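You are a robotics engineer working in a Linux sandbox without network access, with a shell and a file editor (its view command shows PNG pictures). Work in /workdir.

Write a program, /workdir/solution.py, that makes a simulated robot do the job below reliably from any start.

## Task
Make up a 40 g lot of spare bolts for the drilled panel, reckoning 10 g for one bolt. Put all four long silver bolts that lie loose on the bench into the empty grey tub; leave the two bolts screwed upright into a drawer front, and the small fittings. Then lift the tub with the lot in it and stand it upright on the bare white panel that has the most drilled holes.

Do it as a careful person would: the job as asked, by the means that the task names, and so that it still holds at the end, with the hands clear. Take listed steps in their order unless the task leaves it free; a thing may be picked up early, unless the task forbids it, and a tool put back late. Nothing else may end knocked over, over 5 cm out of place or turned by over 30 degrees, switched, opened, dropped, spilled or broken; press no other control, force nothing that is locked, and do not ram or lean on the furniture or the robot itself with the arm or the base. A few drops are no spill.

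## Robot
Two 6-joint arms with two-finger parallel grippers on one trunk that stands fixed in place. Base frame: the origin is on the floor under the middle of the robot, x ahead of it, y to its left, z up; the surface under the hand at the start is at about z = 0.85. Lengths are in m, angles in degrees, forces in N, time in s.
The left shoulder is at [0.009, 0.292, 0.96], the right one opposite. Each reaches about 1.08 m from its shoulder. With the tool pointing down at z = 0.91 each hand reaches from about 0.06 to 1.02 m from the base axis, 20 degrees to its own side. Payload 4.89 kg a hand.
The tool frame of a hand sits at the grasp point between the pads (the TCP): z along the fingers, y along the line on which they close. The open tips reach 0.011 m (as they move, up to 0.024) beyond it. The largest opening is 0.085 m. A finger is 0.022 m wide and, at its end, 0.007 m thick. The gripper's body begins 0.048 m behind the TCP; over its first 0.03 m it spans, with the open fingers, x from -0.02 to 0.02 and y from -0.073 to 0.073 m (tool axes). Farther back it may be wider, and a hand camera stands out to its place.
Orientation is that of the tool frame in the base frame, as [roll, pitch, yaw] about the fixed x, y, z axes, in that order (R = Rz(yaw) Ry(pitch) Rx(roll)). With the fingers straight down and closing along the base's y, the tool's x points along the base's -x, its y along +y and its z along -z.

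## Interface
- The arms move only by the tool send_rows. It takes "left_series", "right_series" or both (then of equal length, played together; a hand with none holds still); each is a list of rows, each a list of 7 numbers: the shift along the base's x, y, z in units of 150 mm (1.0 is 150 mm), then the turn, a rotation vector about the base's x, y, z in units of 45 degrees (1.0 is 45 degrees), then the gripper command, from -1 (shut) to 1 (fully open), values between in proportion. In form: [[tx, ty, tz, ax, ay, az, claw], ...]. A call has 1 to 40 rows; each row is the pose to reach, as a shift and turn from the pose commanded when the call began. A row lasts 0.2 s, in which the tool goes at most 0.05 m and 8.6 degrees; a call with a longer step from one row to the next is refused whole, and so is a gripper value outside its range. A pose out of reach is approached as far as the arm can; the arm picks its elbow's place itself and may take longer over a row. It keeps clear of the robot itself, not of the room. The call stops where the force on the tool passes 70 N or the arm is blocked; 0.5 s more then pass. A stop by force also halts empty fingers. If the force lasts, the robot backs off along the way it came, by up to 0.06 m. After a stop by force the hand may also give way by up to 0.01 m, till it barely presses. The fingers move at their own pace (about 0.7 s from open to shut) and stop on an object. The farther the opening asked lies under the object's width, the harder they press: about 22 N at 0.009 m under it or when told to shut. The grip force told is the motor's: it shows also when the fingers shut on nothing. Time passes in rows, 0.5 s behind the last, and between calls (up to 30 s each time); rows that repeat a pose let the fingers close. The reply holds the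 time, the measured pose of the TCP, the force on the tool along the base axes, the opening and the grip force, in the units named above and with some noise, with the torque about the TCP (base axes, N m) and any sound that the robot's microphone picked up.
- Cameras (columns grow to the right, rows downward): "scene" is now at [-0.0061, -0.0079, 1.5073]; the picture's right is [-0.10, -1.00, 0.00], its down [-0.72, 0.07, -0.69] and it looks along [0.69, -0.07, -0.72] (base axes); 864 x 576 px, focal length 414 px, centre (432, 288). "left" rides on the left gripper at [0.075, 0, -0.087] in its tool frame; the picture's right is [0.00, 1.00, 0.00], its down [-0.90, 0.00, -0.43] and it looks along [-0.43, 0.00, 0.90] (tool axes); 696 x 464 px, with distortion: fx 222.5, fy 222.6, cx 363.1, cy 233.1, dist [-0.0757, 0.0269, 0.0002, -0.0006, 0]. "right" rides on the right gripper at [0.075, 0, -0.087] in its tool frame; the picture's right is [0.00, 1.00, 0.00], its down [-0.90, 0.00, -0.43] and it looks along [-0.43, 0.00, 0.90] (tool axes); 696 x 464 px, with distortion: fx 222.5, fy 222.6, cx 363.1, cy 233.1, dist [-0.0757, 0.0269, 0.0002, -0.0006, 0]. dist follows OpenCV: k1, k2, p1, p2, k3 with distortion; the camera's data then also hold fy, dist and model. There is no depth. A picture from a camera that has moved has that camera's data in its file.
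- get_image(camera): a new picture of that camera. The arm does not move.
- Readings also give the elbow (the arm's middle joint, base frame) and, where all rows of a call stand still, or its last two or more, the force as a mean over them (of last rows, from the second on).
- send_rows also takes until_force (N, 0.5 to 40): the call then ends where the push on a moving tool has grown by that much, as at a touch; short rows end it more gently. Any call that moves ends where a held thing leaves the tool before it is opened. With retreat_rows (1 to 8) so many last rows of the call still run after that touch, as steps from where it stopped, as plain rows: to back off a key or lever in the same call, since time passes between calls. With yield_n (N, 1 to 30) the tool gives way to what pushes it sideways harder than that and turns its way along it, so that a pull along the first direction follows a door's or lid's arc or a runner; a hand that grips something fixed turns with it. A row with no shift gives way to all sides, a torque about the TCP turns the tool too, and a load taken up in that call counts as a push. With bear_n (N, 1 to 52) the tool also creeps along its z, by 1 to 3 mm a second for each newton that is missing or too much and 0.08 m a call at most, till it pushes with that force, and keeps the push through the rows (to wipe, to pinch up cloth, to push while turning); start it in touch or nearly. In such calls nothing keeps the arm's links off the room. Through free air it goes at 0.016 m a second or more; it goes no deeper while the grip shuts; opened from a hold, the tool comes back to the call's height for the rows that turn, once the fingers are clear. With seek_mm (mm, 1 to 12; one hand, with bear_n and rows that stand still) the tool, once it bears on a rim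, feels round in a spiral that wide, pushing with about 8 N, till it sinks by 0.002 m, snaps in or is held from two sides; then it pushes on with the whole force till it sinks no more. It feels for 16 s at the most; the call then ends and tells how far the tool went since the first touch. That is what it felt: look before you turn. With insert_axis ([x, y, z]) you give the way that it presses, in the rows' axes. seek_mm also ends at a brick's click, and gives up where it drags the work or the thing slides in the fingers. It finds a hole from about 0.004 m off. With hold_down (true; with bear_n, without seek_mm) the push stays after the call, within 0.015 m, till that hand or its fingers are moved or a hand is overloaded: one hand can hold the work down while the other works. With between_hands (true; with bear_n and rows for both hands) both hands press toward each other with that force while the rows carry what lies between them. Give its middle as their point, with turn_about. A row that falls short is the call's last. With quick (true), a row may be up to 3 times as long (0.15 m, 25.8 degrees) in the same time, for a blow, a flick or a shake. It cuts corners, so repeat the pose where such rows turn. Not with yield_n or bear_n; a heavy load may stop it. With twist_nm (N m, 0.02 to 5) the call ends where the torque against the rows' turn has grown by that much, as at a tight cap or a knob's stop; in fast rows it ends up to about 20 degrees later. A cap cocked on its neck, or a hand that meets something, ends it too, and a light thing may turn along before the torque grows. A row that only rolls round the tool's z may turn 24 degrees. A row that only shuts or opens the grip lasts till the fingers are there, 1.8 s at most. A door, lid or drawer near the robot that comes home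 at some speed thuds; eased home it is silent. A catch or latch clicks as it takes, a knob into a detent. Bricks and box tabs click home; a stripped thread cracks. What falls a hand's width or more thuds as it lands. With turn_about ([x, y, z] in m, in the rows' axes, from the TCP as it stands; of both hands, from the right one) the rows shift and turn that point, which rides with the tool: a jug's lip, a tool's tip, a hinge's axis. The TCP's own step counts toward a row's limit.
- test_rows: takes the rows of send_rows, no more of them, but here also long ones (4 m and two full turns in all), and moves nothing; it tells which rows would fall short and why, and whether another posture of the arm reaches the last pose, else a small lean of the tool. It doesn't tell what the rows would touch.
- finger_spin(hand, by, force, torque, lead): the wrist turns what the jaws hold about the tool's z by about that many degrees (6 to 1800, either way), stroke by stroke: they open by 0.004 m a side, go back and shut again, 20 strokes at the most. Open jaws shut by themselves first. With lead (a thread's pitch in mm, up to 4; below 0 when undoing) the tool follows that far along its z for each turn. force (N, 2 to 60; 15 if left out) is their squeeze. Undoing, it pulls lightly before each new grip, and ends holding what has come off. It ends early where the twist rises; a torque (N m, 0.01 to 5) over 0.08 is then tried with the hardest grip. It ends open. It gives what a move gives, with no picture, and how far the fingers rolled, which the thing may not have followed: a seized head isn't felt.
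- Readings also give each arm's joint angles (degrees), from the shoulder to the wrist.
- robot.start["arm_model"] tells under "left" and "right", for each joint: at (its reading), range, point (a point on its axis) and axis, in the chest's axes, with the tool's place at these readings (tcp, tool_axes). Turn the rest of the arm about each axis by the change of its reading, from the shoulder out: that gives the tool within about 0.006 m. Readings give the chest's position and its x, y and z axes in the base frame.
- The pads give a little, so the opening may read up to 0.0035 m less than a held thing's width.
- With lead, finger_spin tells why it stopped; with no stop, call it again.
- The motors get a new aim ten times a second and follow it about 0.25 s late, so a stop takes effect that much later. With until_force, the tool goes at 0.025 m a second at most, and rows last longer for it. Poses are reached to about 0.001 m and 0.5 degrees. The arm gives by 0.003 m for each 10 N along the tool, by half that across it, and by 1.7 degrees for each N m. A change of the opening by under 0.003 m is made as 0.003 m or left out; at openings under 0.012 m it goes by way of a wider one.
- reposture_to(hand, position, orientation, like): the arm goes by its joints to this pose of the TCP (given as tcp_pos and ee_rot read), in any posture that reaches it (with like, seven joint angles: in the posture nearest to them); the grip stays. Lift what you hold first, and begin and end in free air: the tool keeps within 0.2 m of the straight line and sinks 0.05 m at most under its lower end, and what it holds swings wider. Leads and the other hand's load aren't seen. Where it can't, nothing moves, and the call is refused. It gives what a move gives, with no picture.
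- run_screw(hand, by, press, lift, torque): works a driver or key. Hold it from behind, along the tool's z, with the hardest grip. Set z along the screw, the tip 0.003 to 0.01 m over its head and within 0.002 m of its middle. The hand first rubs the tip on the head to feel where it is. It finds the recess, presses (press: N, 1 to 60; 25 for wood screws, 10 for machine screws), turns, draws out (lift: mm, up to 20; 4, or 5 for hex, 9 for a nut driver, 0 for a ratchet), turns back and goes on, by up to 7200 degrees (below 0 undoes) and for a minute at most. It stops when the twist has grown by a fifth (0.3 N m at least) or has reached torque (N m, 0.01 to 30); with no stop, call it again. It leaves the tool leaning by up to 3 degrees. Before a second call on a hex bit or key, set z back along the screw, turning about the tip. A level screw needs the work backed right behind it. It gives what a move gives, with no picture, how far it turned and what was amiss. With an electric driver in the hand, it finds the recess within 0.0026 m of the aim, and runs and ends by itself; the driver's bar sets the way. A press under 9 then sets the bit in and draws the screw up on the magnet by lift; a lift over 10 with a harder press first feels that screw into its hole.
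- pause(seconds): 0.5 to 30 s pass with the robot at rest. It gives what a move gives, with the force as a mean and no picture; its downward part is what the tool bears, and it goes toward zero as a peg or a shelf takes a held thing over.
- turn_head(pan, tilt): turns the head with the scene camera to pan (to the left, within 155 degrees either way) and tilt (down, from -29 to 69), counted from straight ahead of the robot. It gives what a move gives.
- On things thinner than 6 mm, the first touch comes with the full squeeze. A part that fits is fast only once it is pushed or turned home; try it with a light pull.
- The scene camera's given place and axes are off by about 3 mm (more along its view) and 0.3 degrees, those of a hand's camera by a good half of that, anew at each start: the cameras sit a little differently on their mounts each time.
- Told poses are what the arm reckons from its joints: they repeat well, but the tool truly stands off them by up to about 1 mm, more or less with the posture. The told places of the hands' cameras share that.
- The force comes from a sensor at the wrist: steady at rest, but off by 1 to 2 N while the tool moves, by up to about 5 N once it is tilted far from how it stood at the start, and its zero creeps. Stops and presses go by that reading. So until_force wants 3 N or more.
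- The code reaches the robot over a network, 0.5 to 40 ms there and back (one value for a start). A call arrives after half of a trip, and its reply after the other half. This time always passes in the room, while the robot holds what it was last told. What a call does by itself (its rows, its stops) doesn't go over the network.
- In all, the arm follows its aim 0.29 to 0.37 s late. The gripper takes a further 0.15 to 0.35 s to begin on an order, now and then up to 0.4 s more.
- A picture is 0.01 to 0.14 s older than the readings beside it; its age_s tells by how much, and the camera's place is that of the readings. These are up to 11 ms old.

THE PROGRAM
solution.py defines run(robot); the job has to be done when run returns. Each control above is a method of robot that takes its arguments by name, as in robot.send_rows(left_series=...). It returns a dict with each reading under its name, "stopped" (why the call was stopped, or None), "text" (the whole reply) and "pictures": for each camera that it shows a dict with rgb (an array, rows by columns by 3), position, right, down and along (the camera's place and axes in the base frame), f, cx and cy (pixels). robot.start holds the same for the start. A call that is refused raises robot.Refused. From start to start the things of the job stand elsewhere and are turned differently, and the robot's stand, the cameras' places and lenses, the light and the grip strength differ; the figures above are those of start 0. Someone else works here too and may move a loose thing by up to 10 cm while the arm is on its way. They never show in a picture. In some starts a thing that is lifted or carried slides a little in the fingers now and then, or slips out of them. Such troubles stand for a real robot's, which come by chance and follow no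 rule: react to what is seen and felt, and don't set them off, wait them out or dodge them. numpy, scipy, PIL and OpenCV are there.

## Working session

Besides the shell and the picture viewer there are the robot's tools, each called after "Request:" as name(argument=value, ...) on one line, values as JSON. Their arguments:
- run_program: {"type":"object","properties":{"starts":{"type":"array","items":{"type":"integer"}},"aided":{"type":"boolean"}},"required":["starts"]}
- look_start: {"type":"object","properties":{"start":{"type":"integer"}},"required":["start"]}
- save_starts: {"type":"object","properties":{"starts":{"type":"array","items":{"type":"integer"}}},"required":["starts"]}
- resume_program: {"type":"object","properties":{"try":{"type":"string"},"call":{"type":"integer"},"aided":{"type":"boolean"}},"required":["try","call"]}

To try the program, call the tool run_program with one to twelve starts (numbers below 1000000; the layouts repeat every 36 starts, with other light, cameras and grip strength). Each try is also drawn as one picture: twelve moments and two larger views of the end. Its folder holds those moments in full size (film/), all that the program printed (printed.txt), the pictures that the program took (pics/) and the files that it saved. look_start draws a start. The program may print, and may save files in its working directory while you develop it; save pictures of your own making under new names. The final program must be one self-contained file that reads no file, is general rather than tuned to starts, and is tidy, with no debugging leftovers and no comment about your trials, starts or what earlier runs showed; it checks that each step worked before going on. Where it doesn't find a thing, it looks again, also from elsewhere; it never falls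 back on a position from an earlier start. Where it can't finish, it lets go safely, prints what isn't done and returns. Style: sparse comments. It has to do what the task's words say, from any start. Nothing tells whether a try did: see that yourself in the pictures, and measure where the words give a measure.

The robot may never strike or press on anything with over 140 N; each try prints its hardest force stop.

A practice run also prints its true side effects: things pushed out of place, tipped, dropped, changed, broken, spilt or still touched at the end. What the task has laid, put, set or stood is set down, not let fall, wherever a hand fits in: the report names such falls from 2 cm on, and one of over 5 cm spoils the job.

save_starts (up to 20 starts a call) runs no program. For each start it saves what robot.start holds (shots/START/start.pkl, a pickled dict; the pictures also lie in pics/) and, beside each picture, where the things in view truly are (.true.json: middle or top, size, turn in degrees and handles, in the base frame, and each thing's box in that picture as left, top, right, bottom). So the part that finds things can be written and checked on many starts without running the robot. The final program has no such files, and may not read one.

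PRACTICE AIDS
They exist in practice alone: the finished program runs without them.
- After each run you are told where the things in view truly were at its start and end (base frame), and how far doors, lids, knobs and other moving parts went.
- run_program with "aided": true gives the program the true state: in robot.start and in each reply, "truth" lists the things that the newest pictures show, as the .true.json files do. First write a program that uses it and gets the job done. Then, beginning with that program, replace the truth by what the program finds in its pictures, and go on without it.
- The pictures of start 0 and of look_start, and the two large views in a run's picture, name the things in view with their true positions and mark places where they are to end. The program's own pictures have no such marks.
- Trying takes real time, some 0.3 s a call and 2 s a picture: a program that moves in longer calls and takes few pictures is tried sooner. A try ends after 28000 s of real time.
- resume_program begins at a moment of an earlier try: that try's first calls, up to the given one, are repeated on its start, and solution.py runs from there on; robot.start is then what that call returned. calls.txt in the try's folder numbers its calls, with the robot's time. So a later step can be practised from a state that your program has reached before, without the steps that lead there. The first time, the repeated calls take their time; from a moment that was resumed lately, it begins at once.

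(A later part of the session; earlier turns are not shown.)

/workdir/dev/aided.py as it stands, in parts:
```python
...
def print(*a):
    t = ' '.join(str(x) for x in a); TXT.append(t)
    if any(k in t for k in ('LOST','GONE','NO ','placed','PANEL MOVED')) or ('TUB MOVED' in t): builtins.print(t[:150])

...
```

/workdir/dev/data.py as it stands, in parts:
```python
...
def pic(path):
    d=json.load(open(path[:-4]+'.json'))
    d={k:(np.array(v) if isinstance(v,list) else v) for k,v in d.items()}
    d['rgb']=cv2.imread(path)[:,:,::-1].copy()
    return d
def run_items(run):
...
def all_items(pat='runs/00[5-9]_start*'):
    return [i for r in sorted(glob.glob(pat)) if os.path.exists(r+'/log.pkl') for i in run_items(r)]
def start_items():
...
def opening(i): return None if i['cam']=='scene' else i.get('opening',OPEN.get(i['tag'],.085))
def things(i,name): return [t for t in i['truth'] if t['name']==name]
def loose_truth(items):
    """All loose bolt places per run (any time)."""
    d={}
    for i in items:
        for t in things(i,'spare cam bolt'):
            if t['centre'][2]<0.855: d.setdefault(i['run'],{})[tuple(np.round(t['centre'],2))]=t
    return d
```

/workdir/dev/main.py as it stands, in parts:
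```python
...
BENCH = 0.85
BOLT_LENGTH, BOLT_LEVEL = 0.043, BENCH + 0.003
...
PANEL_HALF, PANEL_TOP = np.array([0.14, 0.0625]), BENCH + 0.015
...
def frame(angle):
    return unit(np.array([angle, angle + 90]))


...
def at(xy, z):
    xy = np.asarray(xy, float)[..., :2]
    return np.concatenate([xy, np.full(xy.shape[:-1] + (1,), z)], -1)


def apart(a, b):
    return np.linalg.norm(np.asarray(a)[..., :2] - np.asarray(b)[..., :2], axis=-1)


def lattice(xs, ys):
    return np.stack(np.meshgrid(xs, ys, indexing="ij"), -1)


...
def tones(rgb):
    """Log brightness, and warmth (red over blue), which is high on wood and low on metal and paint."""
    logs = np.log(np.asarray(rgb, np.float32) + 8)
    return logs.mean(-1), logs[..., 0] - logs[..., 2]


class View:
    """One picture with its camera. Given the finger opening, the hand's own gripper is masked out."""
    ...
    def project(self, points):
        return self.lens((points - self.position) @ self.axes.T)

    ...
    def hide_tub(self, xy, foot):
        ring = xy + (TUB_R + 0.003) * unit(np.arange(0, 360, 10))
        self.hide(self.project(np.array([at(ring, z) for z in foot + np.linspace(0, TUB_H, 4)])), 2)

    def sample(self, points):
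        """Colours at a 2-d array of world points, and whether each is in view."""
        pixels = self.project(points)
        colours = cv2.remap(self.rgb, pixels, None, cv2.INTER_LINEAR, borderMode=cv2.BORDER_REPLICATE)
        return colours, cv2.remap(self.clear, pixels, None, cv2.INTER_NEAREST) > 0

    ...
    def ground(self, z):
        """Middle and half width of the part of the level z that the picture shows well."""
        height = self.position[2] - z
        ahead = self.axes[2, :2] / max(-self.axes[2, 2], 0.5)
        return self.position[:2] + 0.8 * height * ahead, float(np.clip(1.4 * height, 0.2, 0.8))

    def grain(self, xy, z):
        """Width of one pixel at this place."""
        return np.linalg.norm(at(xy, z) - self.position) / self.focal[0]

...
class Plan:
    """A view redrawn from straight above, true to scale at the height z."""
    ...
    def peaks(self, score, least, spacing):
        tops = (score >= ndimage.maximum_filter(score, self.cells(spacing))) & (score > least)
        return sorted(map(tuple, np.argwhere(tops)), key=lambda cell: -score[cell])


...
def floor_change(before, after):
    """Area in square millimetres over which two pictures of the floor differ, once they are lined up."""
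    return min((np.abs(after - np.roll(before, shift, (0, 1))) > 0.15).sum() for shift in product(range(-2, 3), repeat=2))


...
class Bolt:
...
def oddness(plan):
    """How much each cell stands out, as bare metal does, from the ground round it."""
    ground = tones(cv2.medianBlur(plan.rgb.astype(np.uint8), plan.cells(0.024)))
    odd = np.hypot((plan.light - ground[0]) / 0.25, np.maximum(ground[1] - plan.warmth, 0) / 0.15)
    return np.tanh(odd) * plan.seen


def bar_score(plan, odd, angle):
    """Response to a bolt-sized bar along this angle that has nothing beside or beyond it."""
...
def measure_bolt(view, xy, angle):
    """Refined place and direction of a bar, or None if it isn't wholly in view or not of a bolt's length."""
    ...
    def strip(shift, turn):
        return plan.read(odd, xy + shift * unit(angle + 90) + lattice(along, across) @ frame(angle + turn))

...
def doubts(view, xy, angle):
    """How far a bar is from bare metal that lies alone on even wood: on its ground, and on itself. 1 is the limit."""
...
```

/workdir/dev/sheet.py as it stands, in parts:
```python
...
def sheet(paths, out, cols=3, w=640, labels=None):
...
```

View /workdir/runs/009_start2/film.png

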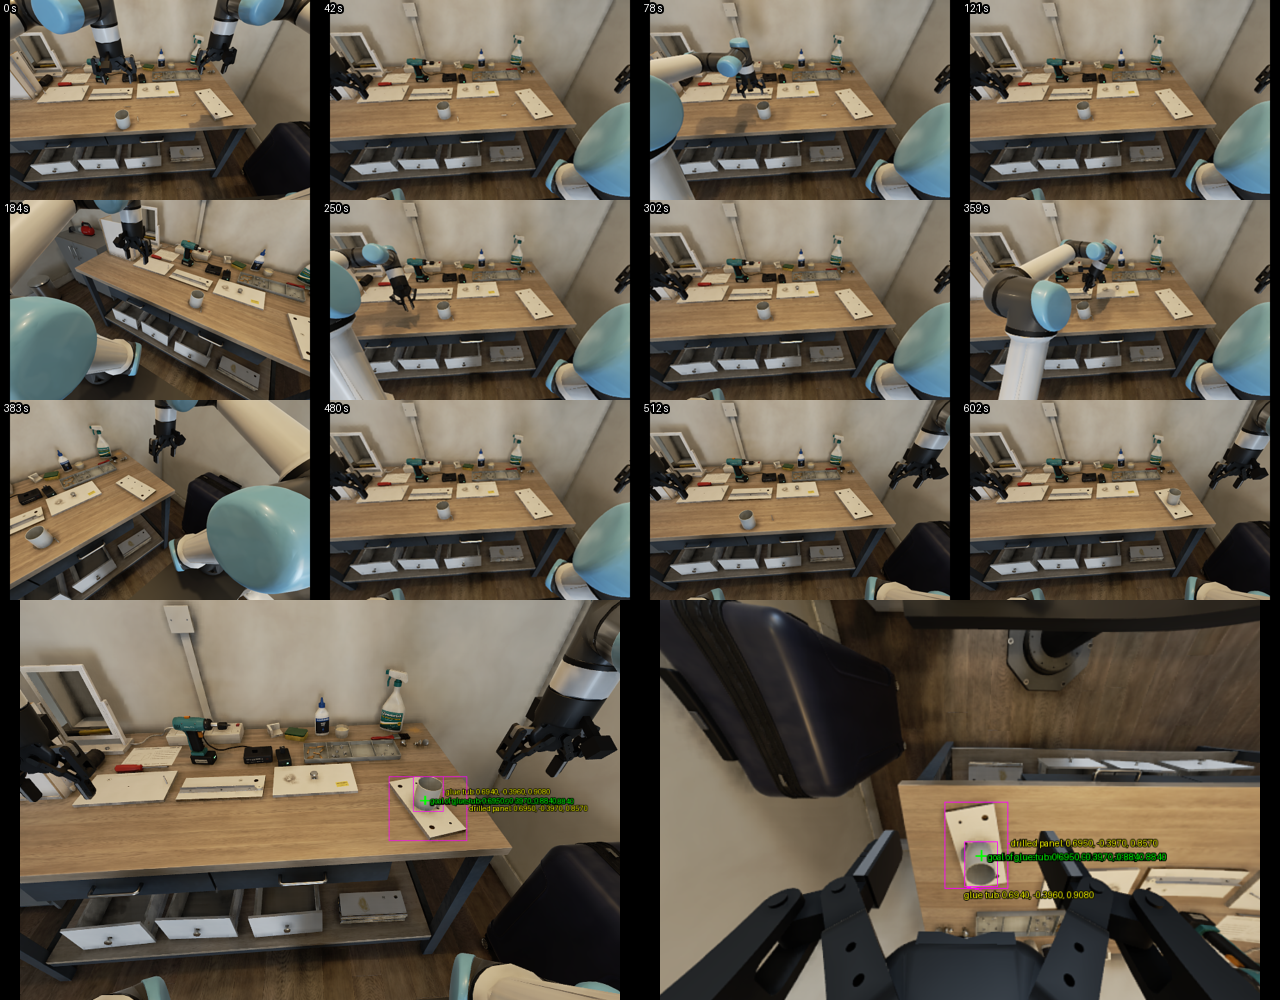

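```bash
cd /workdir && grep -v '^#[0-9]* [0-9]' runs/009_start2/log.txt | cut -c1-260 | sed -n 176,330p | grep -v 'spot_panel\|turn_head'
```

```text
   spot_tub: True [0.624, 0.1756] 0.85 err[-2.0, -2.4] yaw-104.0 tilt0
   spot_bolts: []
   search: True
   recover: sure2 likely1
#161 picture scene search
   spot_tub: True [0.624, 0.1756] 0.85 err[-2.0, -2.4] yaw-104.0 tilt0
   spot_bolts: []
#163 picture scene search
   spot_tub: True [0.624, 0.1756] 0.85 err[-2.0, -2.4] yaw-104.0 tilt0
   spot_bolts: []
#166 picture scene search
   spot_tub: True [0.624, 0.1756] 0.85 err[-2.0, -2.4] yaw-104.0 tilt0
   spot_bolts: []
#170 picture left look_over
   spot_tub: True [0.624, 0.1756] 0.85 err[-2.0, -2.4] yaw-104.0 tilt0
   spot_bolts: []
#172 picture left look_over
   spot_tub: True [0.624, 0.1756] 0.85 err[-2.0, -2.4] yaw-104.0 tilt0
   spot_bolts: []
#174 picture left look_over
   spot_tub: True [0.624, 0.1756] 0.85 err[-2.0, -2.4] yaw-104.0 tilt0
   spot_bolts: ['[0.7026, 0.1714] a91 d0.60 err[2.6, -0.6] yaw180.0 tilt90']
   search: True
#176 picture left inspect
   spot_tub: True [0.6272, 0.1771] 0.85 err[1.2, -0.9] yaw-104.0 tilt0
   spot_bolts: ['[0.7009, 0.1662] a95 d0.60 err[0.9, -5.8] yaw180.0 tilt90']
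   inspect: True
#179 picture left take_bolt
   spot_tub: True [0.6286, 0.1768] 0.85 err[2.6, -1.2] yaw-104.0 tilt0
   spot_bolts: ['[0.7012, 0.1718] a87 d0.60 err[1.2, -0.2] yaw180.0 tilt90']
   !! take_bolt: Mishap('the grip missed')
#191 picture scene search
   spot_tub: True [0.624, 0.1757] 0.85 err[-2.0, -2.3] yaw-104.0 tilt0
   spot_bolts: []
   search: True
   recover: sure2 likely1
#192 picture scene search
   spot_tub: True [0.624, 0.1757] 0.85 err[-2.0, -2.3] yaw-104.0 tilt0
   spot_bolts: []
#194 picture scene search
   spot_tub: True [0.624, 0.1757] 0.85 err[-2.0, -2.3] yaw-104.0 tilt0
   spot_bolts: []
#197 picture scene search
   spot_tub: True [0.624, 0.1757] 0.85 err[-2.0, -2.3] yaw-104.0 tilt0
   spot_bolts: []
#201 picture left look_over
   spot_tub: True [0.624, 0.1757] 0.85 err[-2.0, -2.3] yaw-104.0 tilt0
   spot_bolts: []
#203 picture left look_over
   spot_tub: True [0.624, 0.1757] 0.85 err[-2.0, -2.3] yaw-104.0 tilt0
   spot_bolts: []
#205 picture left look_over
   spot_tub: True [0.624, 0.1757] 0.85 err[-2.0, -2.3] yaw-104.0 tilt0
   spot_bolts: []
#209 picture right look_over
   spot_tub: False [0.624, 0.1757] 0.85 err[-2.0, -2.3] yaw-104.0 tilt0
   spot_bolts: []
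#211 picture right look_over
   spot_tub: True [0.624, 0.1757] 0.85 err[-2.0, -2.3] yaw-104.0 tilt0
   spot_bolts: ['[0.6958, 0.1744] a97 d0.44 err[2.8, 2.4] yaw9.0 tilt90']
   search: True
#214 picture left inspect
   spot_tub: True [0.6278, 0.1766] 0.85 err[1.8, -1.4] yaw-104.0 tilt0
   spot_bolts: ['[0.6943, 0.1732] a107 d0.44 err[1.3, 1.2] yaw9.0 tilt90']
   inspect: True
#220 picture right take_bolt
   spot_tub: True [0.6244, 0.1796] 0.85 err[-1.6, 1.6] yaw-104.0 tilt0
   spot_bolts: ['[0.5973, 0.1295] a15 d0.99 err[0.3, -0.5] yaw107.0 tilt90', '[0.6935, 0.1726] a97 d0.44 err[0.5, 0.6] yaw9.0 tilt90']
   take_bolt: right turn180 tilt45 gap0.008 w0.0059
#227 picture right centre_over_tub
   spot_tub: True [0.6267, 0.1773] 0.85 err[0.7, -0.7] yaw-104.0 tilt0
#229 picture right centre_over_tub
   spot_tub: True [0.6265, 0.1773] 0.85 err[0.5, -0.7] yaw-104.0 tilt0
#231 picture right release_in_tub
   rim at bottom True 13 1.5033448
   release_in_tub: ok
#237 picture left centre_over_tub
   spot_tub: True [0.6283, 0.1813] 0.85 err[2.3, 3.3] yaw-104.0 tilt0
#239 picture left centre_over_tub
   spot_tub: True [0.6281, 0.1813] 0.85 err[2.1, 3.3] yaw-104.0 tilt0
   floor change 313
   tub_has_gained: True sure2 likely2
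#242 picture left inspect
   spot_tub: True [0.6244, 0.1777] 0.85 err[-1.6, -0.3] yaw-104.0 tilt0
   spot_bolts: ['[0.597, 0.1287] a7 d0.99 err[0.0, -1.3] yaw107.0 tilt90']
   inspect: True
#246 picture scene search
   spot_tub: True [0.6244, 0.1777] 0.85 err[-1.6, -0.3] yaw-104.0 tilt0
   spot_bolts: []
   search: True
#249 picture left centre_over_tub
   spot_tub: True [0.6291, 0.1779] 0.85 err[3.1, -0.1] yaw-104.0 tilt0
#251 picture left centre_over_tub
   spot_tub: True [0.6292, 0.1781] 0.85 err[3.2, 0.1] yaw-104.0 tilt0
INJECT tub_over 0 2
   !! shift_tub: Mishap('the load slipped out')
#264 picture scene search
   spot_tub: True [0.5537, 0.2565] 0.85 err[-3.3, -3.5] yaw-97.0 tilt0
   spot_bolts: ['[0.5965, 0.1276] a17 d0.53 err[-0.5, -2.4] yaw107.0 tilt90']
   search: True
   recover: sure3 likely1
#267 picture left inspect
   spot_tub: True [0.5602, 0.2599] 0.85 err[3.2, -0.1] yaw-97.0 tilt0
   spot_bolts: ['[0.6014, 0.1311] a17 d0.53 err[4.4, 1.1] yaw107.0 tilt90']
   inspect: True
#270 picture left take_bolt
   spot_tub: True [0.5603, 0.2583] 0.85 err[3.3, -1.7] yaw-97.0 tilt0
   spot_bolts: ['[0.6002, 0.1316] a17 d0.53 err[3.2, 1.6] yaw107.0 tilt90']
   take_bolt: left turn0 tilt35 gap0.034 w0.0059
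#277 picture left centre_over_tub
   spot_tub: True [0.56, 0.2609] 0.85 err[3.0, 0.9] yaw-97.0 tilt0
#279 picture left centre_over_tub
   spot_tub: True [0.56, 0.2607] 0.85 err[3.0, 0.7] yaw-97.0 tilt0
#281 picture left release_in_tub
   rim at bottom True 13 1.2529132
   release_in_tub: ok
#285 picture left centre_over_tub
   spot_tub: True [0.5584, 0.2632] 0.85 err[1.4, 3.2] yaw-97.0 tilt0
#287 picture left centre_over_tub
   spot_tub: True [0.5583, 0.2631] 0.85 err[1.3, 3.1] yaw-97.0 tilt0
   floor change 963
   tub_has_gained: True sure3 likely2
#291 picture scene search
   spot_tub: True [0.5583, 0.2631] 0.85 err[1.3, 3.1] yaw-97.0 tilt0
   spot_bolts: []
   search: True
#294 picture right look_over
   spot_tub: False [0.5583, 0.2631] 0.85 err[1.3, 3.1] yaw-97.0 tilt0
#297 picture right centre_over_tub
   spot_tub: True [0.5581, 0.2597] 0.85 err[1.1, -0.3] yaw-97.0 tilt0
#299 picture right centre_over_tub
   spot_tub: True [0.5584, 0.2595] 0.85 err[1.4, -0.5] yaw-97.0 tilt0
#305 picture right place_tub
#310 picture right place_tub
```

```bash
cd /workdir && cat dev/feat6.py | head -60; ls dev; cat dev/sheet.py
```

```text
import sys; sys.path.insert(0,'dev')
import warnings; warnings.filterwarnings('ignore')
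from feat2 import *
real=lambda c:c['tag']=='start' and 0.11<c['d']<0.13 and c['score']>0.58 and c['xy'][0]<0.75
N=[c for c in N if not real(c)]; P=[c for c in P if c['ok']]
def parts(c):
    l,w=tones(c['col']); r=ringm&c['seen']
    if r.sum()<50: r=ringm
    f=c['f']; cool=np.median(w[r])-w
    th=min(np.percentile(cool[(V<0.0045)&(np.abs(G[...,0]-u)<0.005)],80) for u in(-0.011,0,0.011))
    return np.array([(f['cool90']-f['cool10'])/0.2,f['wh90']/0.35,(1-f['wrel'])/0.32,-f['l0']/0.65,np.subtract(*np.percentile(l[r],[90,10]))/0.75,(0.14-th)/0.07,f['ringodd']/0.21,(0.5-f['score'])/0.14,(1-f['seen'])/0.25])
A=np.array([parts(c) for c in P]); B=np.array([parts(c) for c in N])
names='wspread wh90 wrel l0 lspread thirds ringodd score unseen'.split()
close=np.array([c['tag'] in('bolt_look','bolt_hover') and c['grain']<0.00125 for c in P]); parked=np.array([c['tag']=='parked' for c in P]); ncl=np.array([c['grain']<0.0014 for c in N])
def rep(keep,label):
    a,b=A[:,keep].max(1),B[:,keep].max(1)
    print(f'{label:22s} strict miss {np.sum(a>=1)} (parked {np.sum(a[parked]>=1)}, close {np.sum(a[close]>=1)}/{close.sum()}) false {np.sum(b<1)} | loose miss close {np.sum(a[close]>=1.8)} false close {np.sum(b[ncl]<1.8)} all {np.sum(b<1.8)}')
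allk=list(range(9)); rep(allk,'all')
for k in allk: rep([j for j in allk if j!=k],'-'+names[k])
rep([0,2,3,4,5,7,8],'-wh90 -ringodd')
rep([0,2,4,5,7,8],'-wh90 -ringodd -l0')
np.set_printoptions(precision=2,suppress=True,linewidth=170)
for c,a in zip(P,A):
    if a.max()>=1 and (c['tag']=='parked' or c['tag'][:4]=='bolt'): print(c['path'],c['tag'],round(c['grain']*1000,2),np.round(c['xy'],2),a)
aided.py
all.pkl
base.py
bolt_raw.pkl
bolts.py
calib.py
data.py
digest.py
endsheet.py
ev_all.py
ev_bolt.py
ev_feat.py
ev_hole.py
ev_map.py
ev_tub.py
feat.pkl
feat2.py
feat3.py
feat4.py
feat5.py
feat6.py
hole_raw.pkl
inject.py
lay.py
main.py
main_half.py
mk.sh
panel.py
rep_all.py
s1.png
s2.png
sheet.py
show_bolt.py
t1.py
t2.py
t3.py
t4.py
trace.py
tub.py
tub_raw.pkl
view.py
z.png
import sys, cv2, numpy as np
def sheet(paths, out, cols=3, w=640, labels=None):
    ims=[]
    for i,p in enumerate(paths):
        im=cv2.imread(p) if isinstance(p,str) else p
        im=cv2.resize(im,(w,int(im.shape[0]*w/im.shape[1])),interpolation=cv2.INTER_AREA)
        cv2.putText(im,labels[i] if labels else str(i),(5,20),0,0.6,(0,255,255),2)
        ims.append(im)
    h=max(i.shape[0] for i in ims)
    ims=[np.pad(i,((0,h-i.shape[0]),(0,0),(0,0))) for i in ims]
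    while len(ims)%cols: ims.append(np.zeros_like(ims[0]))
    cv2.imwrite(out,np.vstack([np.hstack(ims[i:i+cols]) for i in range(0,len(ims),cols)]))
```

```bash
cd /workdir && grep -n -A16 '^#176 picture' runs/009_start2/log.txt | cut -c1-260; grep -A12 '^#149 picture' runs/009_start2/log.txt | cut -c1-260; python - <<'E'
import sys; sys.path.insert(0,'dev')
from data import *
I=run_items('runs/009_start2')
import re
ns=[l.split()[0] for l in open('runs/009_start2/log.txt') if ' picture ' in l]
print({n:os.path.basename(i['path']) for n,i in zip(ns,I) if n in('#10','#107','#120','#122','#127','#149','#152','#176','#179','#220','#242','#66','#68','#44','#94')})
E
```

```text
316:#176 picture left inspect
317-   spot_tub: True [0.6272, 0.1771] 0.85 err[1.2, -0.9] yaw-104.0 tilt0
318-   spot_bolts: ['[0.7009, 0.1662] a95 d0.60 err[0.9, -5.8] yaw180.0 tilt90']
319-   inspect: True
320-#177 342.3 left n5  P[0.7203, 0.1142, 0.9899] R[179.8, -34.8, 114.8] F[-0.3, 0.2, -0.8] w0.0203 J[21.8, 54.5, 0.0, 31.5, 59.4, 113.2, -37.9]  
321-#178 345.3 left n2 5 P[0.7207, 0.1144, 0.9333] R[179.9, -35.0, 114.8] F[-0.9, 0.0, -0.8] w0.0203 J[21.8, 54.8, 0.0, 39.3, 67.3, 113.3, -37.8]  
322-#179 picture left take_bolt
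323-   spot_tub: True [0.6286, 0.1768] 0.85 err[2.6, -1.2] yaw-104.0 tilt0
324-   spot_bolts: ['[0.7012, 0.1718] a87 d0.60 err[1.2, -0.2] yaw180.0 tilt90']
325-#180 349.3 left n2 5 P[0.7021, 0.1565, 0.8878] R[-179.4, -34.9, 106.8] F[-0.2, -0.2, -1.1] w0.0203 J[20.3, 47.7, 0.0, 60.2, 84.6, 116.8, -47.1]  
326-#181 350.8 left n1 4 P[0.7024, 0.1564, 0.8762] R[-180.0, -34.8, 107.1] F[-0.4, 0.2, -0.1] w0.0203 J[20.3, 48.0, 0.0, 61.5, 86.6, 116.9, -47.0] stopped in row 1 (left hand): the force on the tool changed by as much as was asked; the commanded pose now lies 
327-#182 351.7 left n1  P[0.7023, 0.1565, 0.877] R[-180.0, -34.7, 107.1] F[-0.6, -0.1, -1.1] w0.0203 J[20.3, 47.9, 0.0, 61.4, 86.5, 116.9, -47.0]  
328-#183 353.4 left n2  P[0.7022, 0.1552, 0.8805] R[179.9, -34.7, 107.2] F[-1.2, -1.6, 6.6] w0.0 J[20.4, 47.8, 0.0, 61.1, 86.2, 116.9, -47.0]  
329-   !! take_bolt: Mishap('the grip missed')
330-#184 355.5 left n2  P[0.7022, 0.1551, 0.8809] R[179.9, -34.7, 107.2] F[-0.6, 0.2, -1.3] w0.0108 J[20.4, 47.8, 0.0, 61.0, 86.0, 116.9, -46.9]  
331-#185 357.6 left n7  P[0.7023, 0.1559, 1.006] R[-180.0, -34.7, 107.1] F[-0.6, 0.2, -1.5] w0.0108 J[20.3, 43.8, 0.0, 49.6, 70.6, 116.9, -47.0]  
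332-#186 358.6 right n2  P[0.377, -0.5687, 1.2001] R[179.9, 0.2, -180.0] F[0.1, 0.2, -1.8] w0.0848 J[-47.8, -22.0, 0.0, 99.0, 77.1, 89.8, -47.8]  
#149 picture left inspect
   spot_tub: True [0.6273, 0.177] 0.85 err[1.3, -1.0] yaw-104.0 tilt0
   spot_bolts: ['[0.7019, 0.1651] a97 d0.72 err[1.9, -6.9] yaw180.0 tilt90']
   inspect: True
#150 289.1 left n5  P[0.7084, 0.1093, 0.9909] R[179.6, -34.7, 97.3] F[-0.7, 0.6, -1.5] w0.0203 J[24.3, 45.8, 0.0, 49.0, 75.3, 119.2, -53.4]  
#151 292.1 left n2 5 P[0.7085, 0.1094, 0.9326] R[-179.8, -34.9, 97.0] F[-0.7, 0.0, -1.0] w0.0203 J[24.3, 47.6, 0.0, 54.4, 81.9, 119.1, -53.4]  
#152 picture left take_bolt
   spot_tub: True [0.6281, 0.1766] 0.85 err[2.1, -1.4] yaw-104.0 tilt0
   spot_bolts: ['[0.6998, 0.1701] a93 d0.50 err[-0.2, -1.9] yaw180.0 tilt90']
   !! take_bolt: Mishap('the bolt or the tub has moved')
#153 294.0 left n2  P[0.7084, 0.1094, 0.9327] R[-179.8, -34.8, 97.0] F[-0.5, 0.2, -1.0] w0.0203 J[24.3, 47.6, 0.0, 54.4, 81.9, 119.1, -53.4]  
#154 295.5 left n4  P[0.709, 0.1092, 1.01] R[-179.9, -34.8, 97.0] F[-0.5, 0.0, -1.6] w0.0203 J[24.3, 46.0, 0.0, 45.8, 71.9, 119.1, -53.5]  
#155 296.6 right n2  P[0.3768, -0.5676, 1.1998] R[180.0, -0.2, -180.0] F[0.2, 0.2, -1.4] w0.0848 J[-47.4, -21.9, 0.0, 99.0, 77.0, 90.1, -47.4]  
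{'#10': '012_left.png', '#44': '056_left.png', '#66': '085_left.png', '#68': '087_left.png', '#94': '118_left.png', '#107': '133_left.png', '#120': '146_left.png', '#122': '149_left.png', '#127': '154_left.png', '#149': '178_left.png', '#152': '181_left.png', '#176': '207_left.png', '#179': '210_left.png', '#220': '254_right.png', '#242': '277_left.png'}
```

```bash
cd /workdir && python - <<'E'
import sys,pickle,glob; sys.path.insert(0,'dev')
import numpy as np,cv2
from main import floor_change
rows=[]
for r in sorted(glob.glob('runs/009_start*')):
    F=pickle.load(open(r+'/log.pkl','rb'))['floors']
    L=[l.strip() for l in open(r+'/log.txt') if 'floor change' in l or 'INJECT' in l or 'recover:' in l]
    print(r,L)
    ims=[]
    for a,b in F:
        im=np.vstack([a,b]); im=np.clip(128+im*250,0,255).astype(np.uint8); im=cv2.resize(im,None,fx=2,fy=2)
        cv2.putText(im,str(floor_change(a,b)),(2,14),0,0.5,255,1); ims.append(im)
    while len(ims)<8: ims.append(np.zeros_like(ims[0]))
    rows.append(np.hstack(ims))
cv2.imwrite('dev/s1.png',np.vstack(rows))
E
```

```text
runs/009_start0 ['floor change 178', 'INJECT bolt_mid 1 5', 'floor change 44', 'recover: sure1 likely1', 'floor change 238', 'floor change 477', 'floor change 439', 'INJECT tub_mid 5 17', 'recover: sure4 likely1']
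runs/009_start1 ['INJECT bolt_over 0 3', 'floor change 232', 'recover: sure0 likely1', 'floor change 91', 'INJECT bolt_lift 3 9', 'floor change 115', 'recover: sure1 likely2', 'floor change 202', 'floor change 230']
runs/009_start2 ['recover: sure0 likely0', 'floor change 614', 'INJECT bolt_rim 8 12', 'floor change 133', 'recover: sure1 likely1', 'floor change 151', 'recover: sure2 likely1', 'recover: sure2 likely1', 'recover: sure2 likely1', 'floor change 313', 'INJECT tub_over 0 2', 'recover: sure3 likely1', 'floor change 963']
runs/009_start3 ['floor change 206', 'floor change 175', 'floor change 269', 'INJECT bolt_over 0 3', 'floor change 274', 'recover: sure3 likely1']
runs/009_start4 ['INJECT bolt_mid 1 5', 'floor change 1', 'recover: sure0 likely0', 'floor change 491', 'INJECT bolt_mid 2 8', 'floor change 86', 'recover: sure1 likely1', 'floor change 415', 'floor change 666', 'floor change 743', 'INJECT tub_edge 14 20', 'recover: sure4 likely1']
```

View /workdir/dev/s1.png

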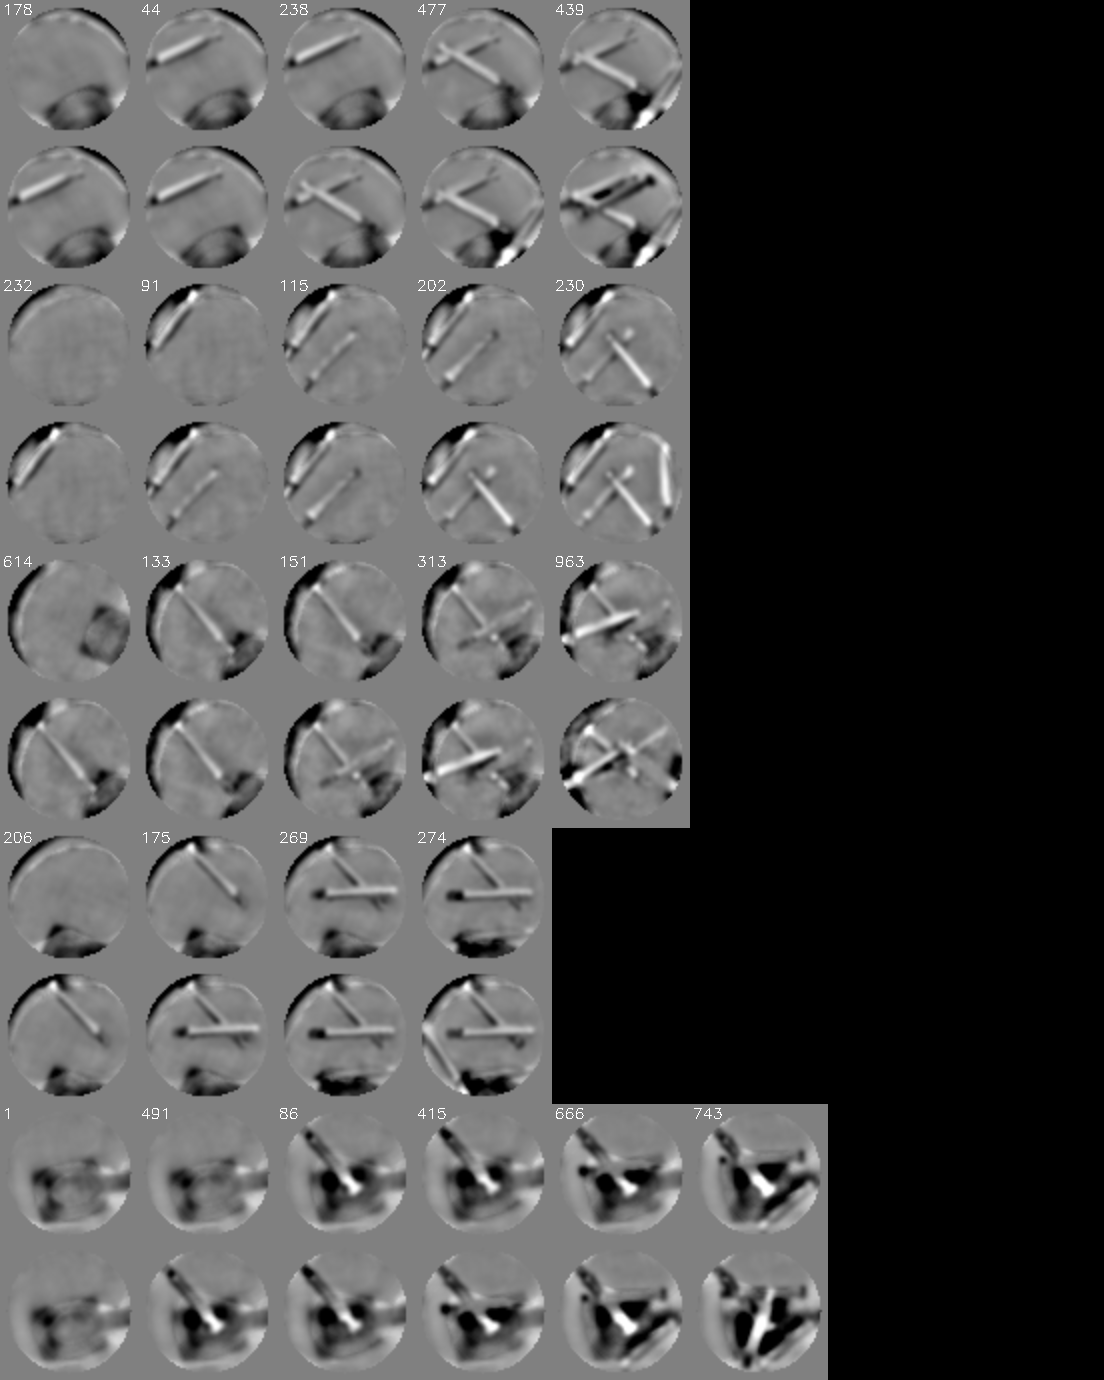

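```bash
cd /workdir && cat > dev/fc.py <<'E'
import sys,pickle,glob; sys.path.insert(0,'dev')
import numpy as np,cv2
from scipy import ndimage
from itertools import product
same={('009_start0',1),('009_start1',2),('009_start2',1),('009_start4',0),('009_start4',2)}
P=[]
for r in sorted(glob.glob('runs/00[7-9]_start*')):
    F=pickle.load(open(r+'/log.pkl','rb'))['floors']
    for k,(a,b) in enumerate(F): P.append((r[5:],k,a,b,(r[5:],k) in same))
def fc(a,b,size,th,mode):
    def out(x,y): return np.maximum(x-ndimage.maximum_filter(y,size),ndimage.minimum_filter(y,size)-x)
    if mode==0: return min((out(b,np.roll(a,s,(0,1)))>th).sum() for s in product(range(-2,3),repeat=2))
    if mode==1: return min((np.maximum(out(b,np.roll(a,s,(0,1))),out(np.roll(a,s,(0,1)),b))>th).sum() for s in product(range(-2,3),repeat=2))
    if mode==2: return (out(b,a)>th).sum()
    if mode==3: return (np.maximum(out(b,a),out(a,b))>th).sum()
for mode,size,th in product((0,1,2,3),(3,5),(0.06,0.1,0.15)):
    v=np.array([fc(a,b,size,th,mode) for _,_,a,b,_ in P]); s=np.array([p[4] for p in P])
    print(mode,size,th,'same',v[s].tolist(),'changed',np.sort(v[~s])[:7].tolist(),np.median(v[~s]))
E
python dev/fc.py
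```

```text
0 3 0.06 same [33, 126, 96, 2, 51] changed [136, 165, 176, 176, 190, 206, 226] 359.0
0 3 0.1 same [3, 59, 38, 0, 18] changed [50, 53, 65, 73, 78, 96, 113] 240.0
0 3 0.15 same [0, 14, 12, 0, 3] changed [13, 21, 22, 28, 30, 31, 36] 151.0
0 5 0.06 same [8, 70, 20, 0, 19] changed [82, 91, 99, 109, 110, 122, 137] 259.0
0 5 0.1 same [0, 29, 5, 0, 10] changed [29, 36, 39, 43, 47, 50, 50] 172.0
0 5 0.15 same [0, 7, 1, 0, 2] changed [1, 3, 8, 15, 19, 22, 23] 117.0
1 3 0.06 same [59, 179, 156, 6, 101] changed [149, 210, 217, 227, 241, 242, 257] 430.0
1 3 0.1 same [5, 90, 73, 0, 20] changed [52, 63, 94, 95, 111, 115, 126] 279.0
1 3 0.15 same [0, 26, 23, 0, 3] changed [19, 22, 28, 29, 39, 45, 50] 171.0
1 5 0.06 same [10, 115, 54, 0, 61] changed [85, 102, 126, 128, 139, 170, 176] 285.0
1 5 0.1 same [0, 51, 24, 0, 11] changed [38, 41, 43, 51, 53, 63, 88] 191.0
1 5 0.15 same [0, 10, 6, 0, 2] changed [2, 9, 17, 22, 23, 25, 30] 125.0
2 3 0.06 same [68, 126, 104, 4, 115] changed [140, 176, 177, 184, 190, 206, 239] 372.0
2 3 0.1 same [5, 59, 38, 0, 40] changed [50, 60, 73, 79, 95, 96, 113] 241.0
2 3 0.15 same [0, 19, 12, 0, 11] changed [14, 22, 24, 28, 31, 35, 43] 162.0
2 5 0.06 same [10, 70, 22, 1, 23] changed [85, 97, 105, 118, 133, 136, 147] 270.0
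2 5 0.1 same [0, 32, 7, 0, 10] changed [32, 39, 43, 46, 52, 61, 77] 181.0
2 5 0.15 same [0, 9, 1, 0, 2] changed [3, 13, 16, 16, 20, 24, 26] 125.0
3 3 0.06 same [107, 179, 161, 6, 188] changed [160, 223, 225, 227, 241, 246, 257] 440.0
3 3 0.1 same [5, 90, 73, 0, 51] changed [53, 83, 99, 101, 111, 126, 132] 279.0
3 3 0.15 same [0, 28, 23, 0, 16] changed [27, 28, 29, 30, 43, 45, 53] 184.0
3 5 0.06 same [11, 115, 54, 1, 67] changed [89, 109, 135, 137, 163, 174, 177] 301.0
3 5 0.1 same [0, 55, 27, 0, 12] changed [43, 44, 46, 53, 62, 65, 90] 197.0
3 5 0.15 same [0, 11, 8, 0, 2] changed [8, 16, 19, 24, 25, 33, 33] 132.0
```

```bash
cd /workdir && python - <<'E'
import sys; sys.path.insert(0,'dev')
from data import *
from main import *
import numpy as np,cv2
I={os.path.basename(i['path']):i for i in run_items('runs/009_start2')}
ims=[]
for name,xy in [('012_left.png',(0.665,0.046)),('146_left.png',(0.504,0.287)),('149_left.png',(0.505,0.305)),('133_left.png',(0.597,0.13)),('254_right.png',(0.597,0.13)),('277_left.png',(0.597,0.13))]:
    i=I[name]; v=View(pic(i['path']),opening(i))
    im=cv2.imread(i['path']); p=v.project(at(np.array([xy]),BOLT_LEVEL))[0]; cv2.circle(im,(int(p[0]),int(p[1])),30,(0,255,0),1); ims.append(im)
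from sheet import sheet
sheet(ims,'dev/s1.png',2,696)
E
```

```text
(no output)
```

View /workdir/dev/s1.png

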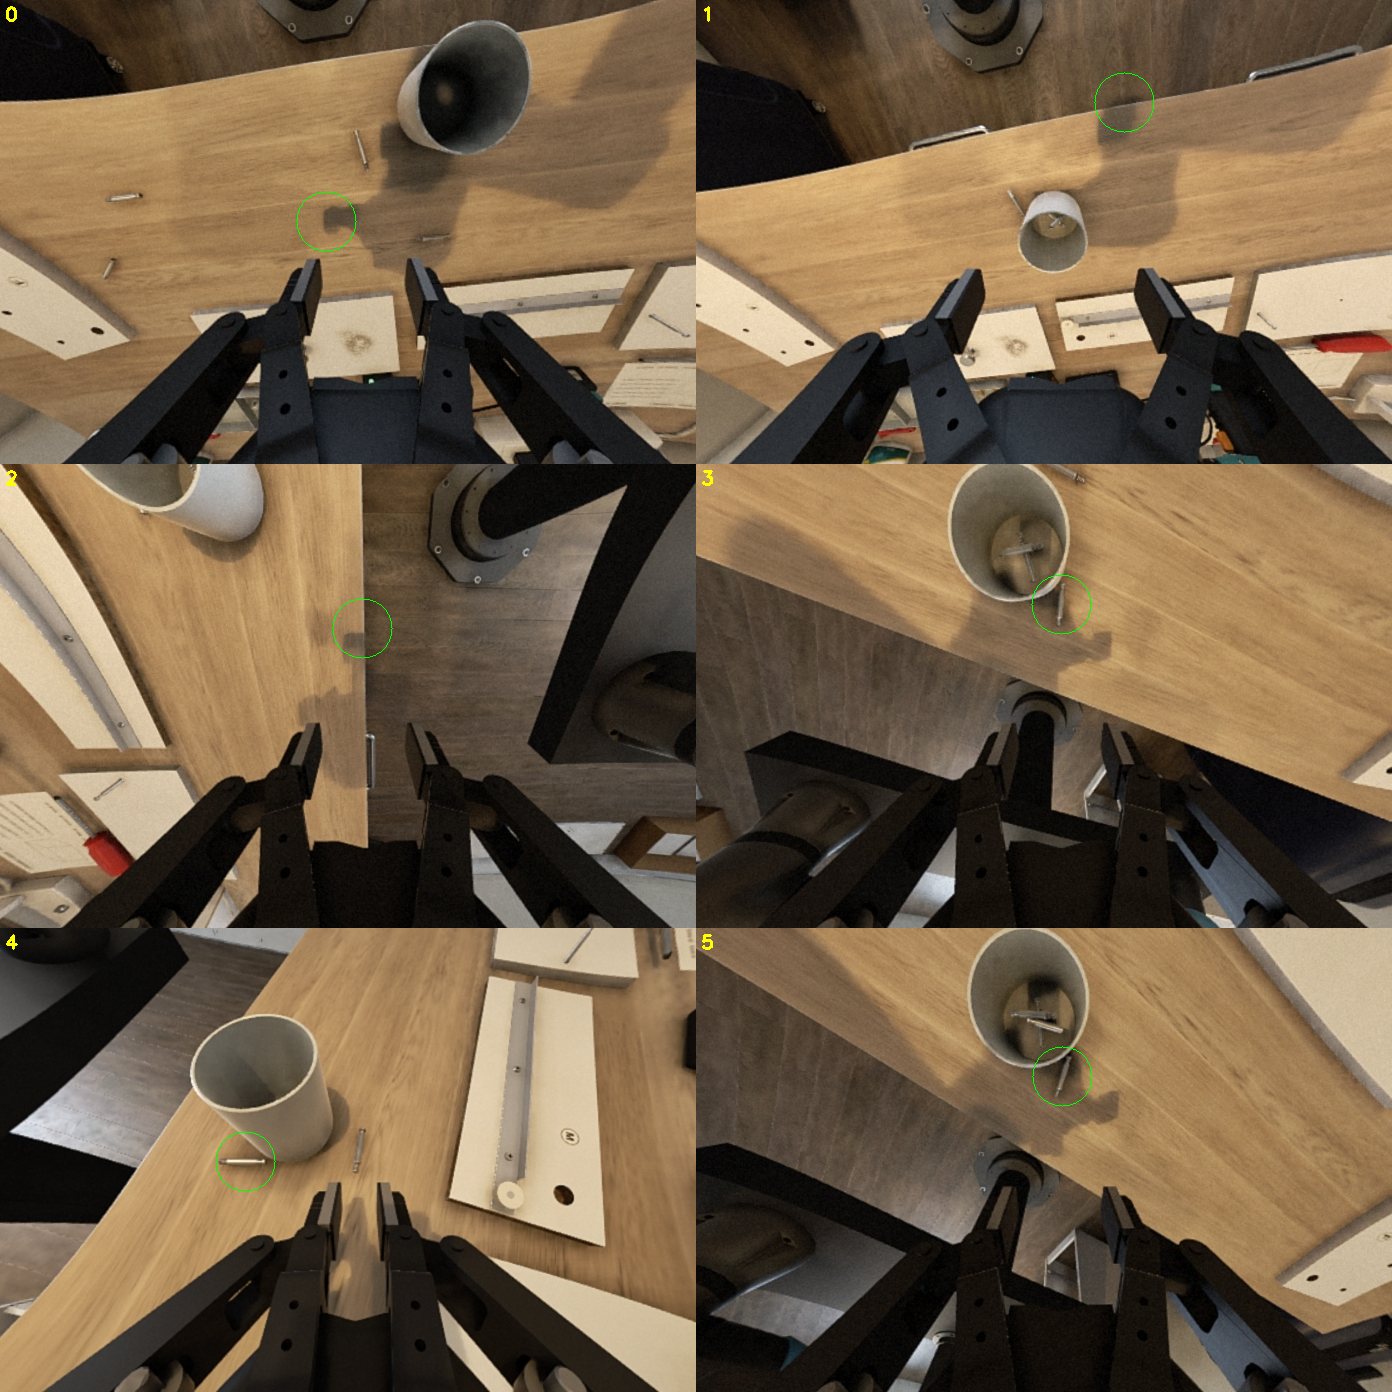

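```bash
cd /workdir && cat > dev/cand.py <<'E'
import sys; sys.path.insert(0,'dev')
import warnings; warnings.filterwarnings('ignore')
from data import *
from main import *
import main, multiprocessing as mp
cv2.setNumThreads(1)
LOCAL=lattice(np.arange(-0.04, 0.0401, 0.001), np.arange(-0.02, 0.0201, 0.001))
def work(i):
    if i['tag'] in ('release_in_tub','tub_in','tub_above','tub_lifted','panel_over','place_tub','centre_over_tub'): return []
    v=View(pic(i['path']),opening(i))
    for t in things(i,'glue tub'): v.hide_tub(np.array(t['centre'][:2]),BENCH if t['centre'][2]<0.9 else PANEL_TOP)
    centre, half = v.ground(BOLT_LEVEL)
    plan = Plan(v, centre, half, BOLT_LEVEL, float(np.clip(half / 250, 0.001, 0.002)))
    odd, angles = oddness(plan), np.arange(0, 180, 12)
    scores = np.array([bar_score(plan, odd, angle) for angle in angles]); best=scores.max(0); out=[]
    for cell in plan.peaks(best, 0.28, 0.04):
        rough = plan.xy[cell], angles[scores[:, cell[0], cell[1]].argmax()]
        fine = doubts(v, *rough)[0] < 2.5 and measure_bolt(v, *rough)
        if fine:
            col,seen=v.sample(at(fine[0] + LOCAL @ frame(fine[1]), BOLT_LEVEL))
            out.append(dict(path=i['path'],run=i['run'],tag=i['tag'],cam=i['cam'],xy=fine[0],angle=fine[1],score=best[cell],d=doubts(v,*fine),col=col.astype(np.uint8),seen=seen,wood=v.wood,grain=v.grain(fine[0],BOLT_LEVEL)))
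    return out
if __name__=='__main__':
    items=all_items(sys.argv[1])+(start_items() if len(sys.argv)>3 else [])
    T=loose_truth(items)
    with mp.Pool(2) as p: R=[c for r in p.map(work,items,chunksize=8) for c in r]
    for c in R: c['dist']=min([apart(t['centre'],c['xy']) for t in T.get(c['run'],{}).values()] or [9])
    pickle.dump(R,open(sys.argv[2],'wb')); print(len(items),len(R))
E
time python dev/cand.py 'runs/00[5-9]_start*' dev/cand.pkl s
```

```text
Still running in the background as job /tmp/bash_jobs.1000/9ad093ec5890 (pid 2968).
```

```bash
cd /workdir && cat /tmp/bash_jobs.1000/9ad093ec5890/stdout /tmp/bash_jobs.1000/9ad093ec5890/stderr; cat > dev/cand2.py <<'E'
import sys; sys.path.insert(0,'dev')
import warnings; warnings.filterwarnings('ignore')
from cand import *
R=[c for f in sorted(glob.glob('dev/cand*.pkl')) for c in pickle.load(open(f,'rb'))]
gap=np.hypot(np.maximum(np.abs(LOCAL[...,0])-0.019,0),LOCAL[...,1])
for c in R:
    c['old']=max(*c['d'],(0.5-c['score'])/0.14)
    c['true']=c['dist']<0.012
R=[c for c in R if c['old']<1.8]
def tiles(cs,out,key,cols=16):
    ims=[]
    for c in cs:
        im=cv2.resize(np.ascontiguousarray((c['col']*np.where(c['seen'],1,0.5)[...,None]).astype(np.uint8)[:,:,::-1]),None,fx=2,fy=2)
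        cv2.putText(im,key(c),(1,12),0,0.4,(0,255,0),1); cv2.putText(im,c['run'].split('/')[1].replace('_start','s')[-6:],(1,156),0,0.4,(0,255,255),1); ims.append(im)
    while len(ims)%cols: ims.append(np.zeros_like(ims[0]))
    cv2.imwrite(out,np.vstack([np.hstack(ims[i:i+cols]) for i in range(0,len(ims),cols)]))
if __name__=='__main__':
    N=[c for c in R if not c['true']]; print(len(R),len(N),sum(c['old']<1.15 for c in N))
    tiles(sorted([c for c in N if c['old']<1.25],key=lambda c:c['old'])[:112],'dev/s1.png',lambda c:f"{c['old']:.2f} {c['xy'][0]:.2f}")
E
python dev/cand2.py
```

```text
1034 6352

real	11m25.090s
user	20m44.897s
sys	0m50.363s
2045 1206 51
```

View /workdir/dev/s1.png

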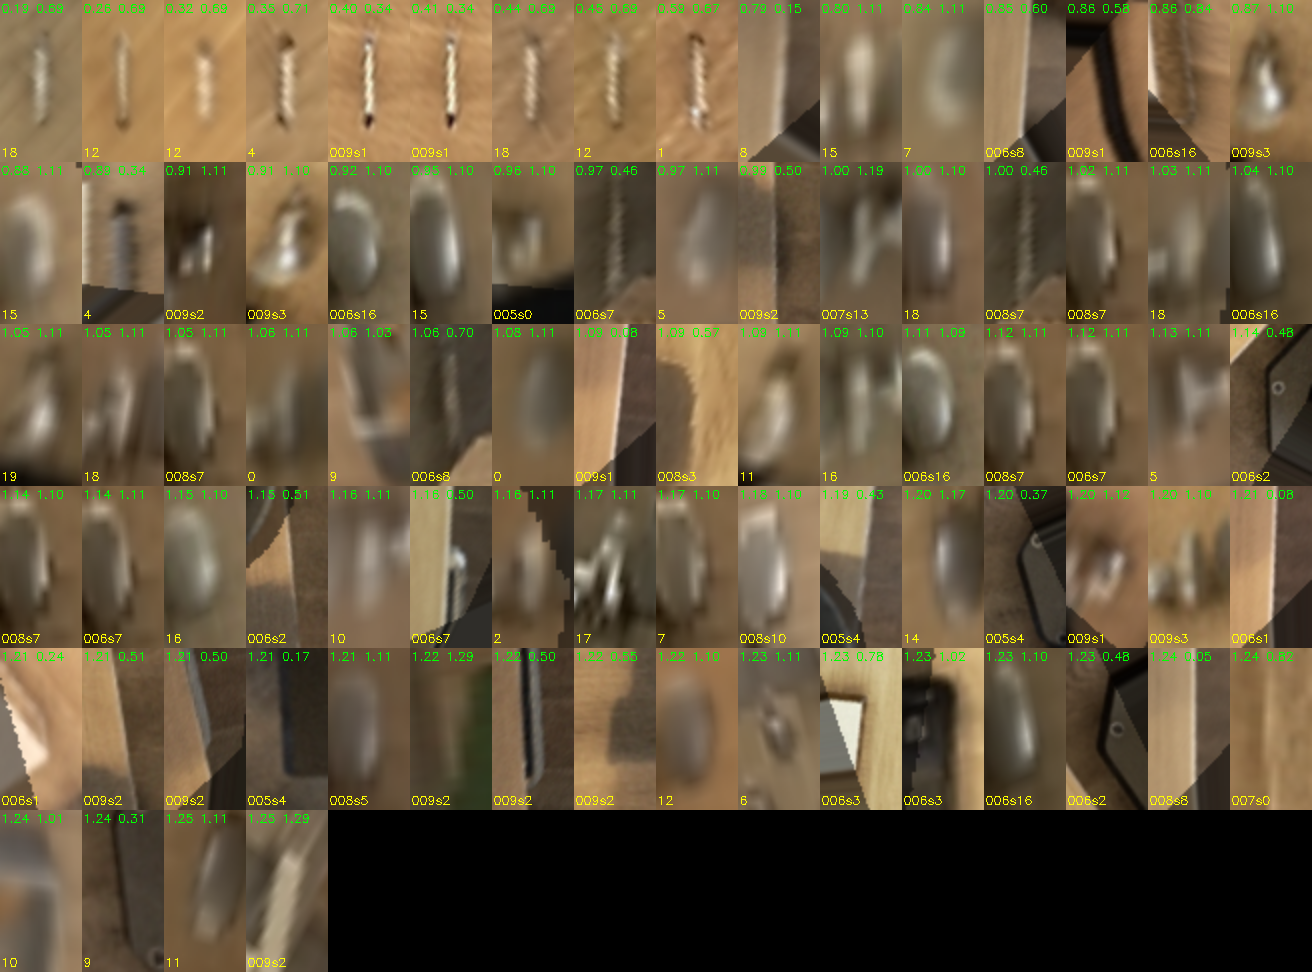

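```bash
cd /workdir && cat > dev/cand3.py <<'E'
from cand2 import *
for c in R:
    if not c['true'] and (c['old']<0.6 or (c['run'][-2:] in('/4',) and c['old']<0.9)): c['true']=True
U,Vv=LOCAL[...,0],LOCAL[...,1]
def sidemetal(c,lo=0.008,hi=0.014):
    l,w=tones(c['col']); out=[]
    for m in (-0.011,0,0.011):
        row=np.abs(U-m)<0.005; core=np.percentile(w[row&(np.abs(Vv)<0.0045)],20)
        for s in (1,-1):
            f=row&(s*Vv>lo)&(s*Vv<hi)&c['seen']
            if f.sum()>15: out.append(np.median(w[f])-core)
    return min(out) if out else -1
def sidemetal2(c,lo=0.008,hi=0.014):
    l,w=tones(c['col']); 
    core=max(np.percentile(w[(np.abs(U-m)<0.005)&(np.abs(Vv)<0.0045)],20) for m in (-0.011,0,0.011))
    sides=[np.median(w[f]) for s in (1,-1) if (f:=(np.abs(U)<0.016)&(s*Vv>lo)&(s*Vv<hi)&c['seen']).sum()>30]
    return min(sides)-core if sides else -1
def narrow(c):
    l,w=tones(c['col']); row=np.abs(U[:,0])<0.015
    p=np.median(w[row],0); v=Vv[0]
    core=p[np.abs(v)<0.0035].min()
    return min(p[(s*v>0.0065)&(s*v<0.0095)].mean() for s in(1,-1))-core
P=[c for c in R if c['true']]; N=[c for c in R if not c['true']]
print(len(P),len(N))
if __name__=='__main__':
  for name,f in dict(side=sidemetal,side610=lambda c:sidemetal(c,0.006,0.011),side2=sidemetal2,side2b=lambda c:sidemetal2(c,0.006,0.011),narrow=narrow).items():
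    a=np.array([f(c) for c in P]); b=np.array([f(c) for c in N]); oa=np.array([c['old'] for c in P]); ob=np.array([c['old'] for c in N]); cl=np.array([c['grain']<0.0013 for c in N]); cp=np.array([c['grain']<0.0013 for c in P])
    print(name,'P pct',np.round(np.percentile(a,[0,1,2,5,10,50]),3),'close',np.round(np.percentile(a[cp],[0,1,2,5,10,50]),3))
    for th in (0,0.02,0.04,0.06,0.08): print('   ',th,'miss strict',((a<th)&(oa<1.15)).sum(),'/',(oa<1.15).sum(),'miss close',((a<th)&cp).sum(),'/',cp.sum(),'false strict',((b>=th)&(ob<1.15)).sum(),'near',((b>=th)&(ob<1.15)&np.array([c['xy'][0]<1 for c in N])).sum(),'false close loose',((b>=th)&cl).sum(),'/',cl.sum())
E
cd dev && cd .. && PYTHONPATH=dev python dev/cand3.py
```

```text
Traceback (most recent call last):
  File "/workdir/dev/cand3.py", line 1, in <module>
    from cand2 import *
  File "/workdir/dev/cand2.py", line 3, in <module>
    from cand import *
  File "/workdir/dev/cand.py", line 3, in <module>
    from data import *
  File "/workdir/dev/data.py", line 1, in <module>
    import glob, json, pickle, os, re, numpy as np, cv2
ModuleNotFoundError: No module named 'cv2'
```

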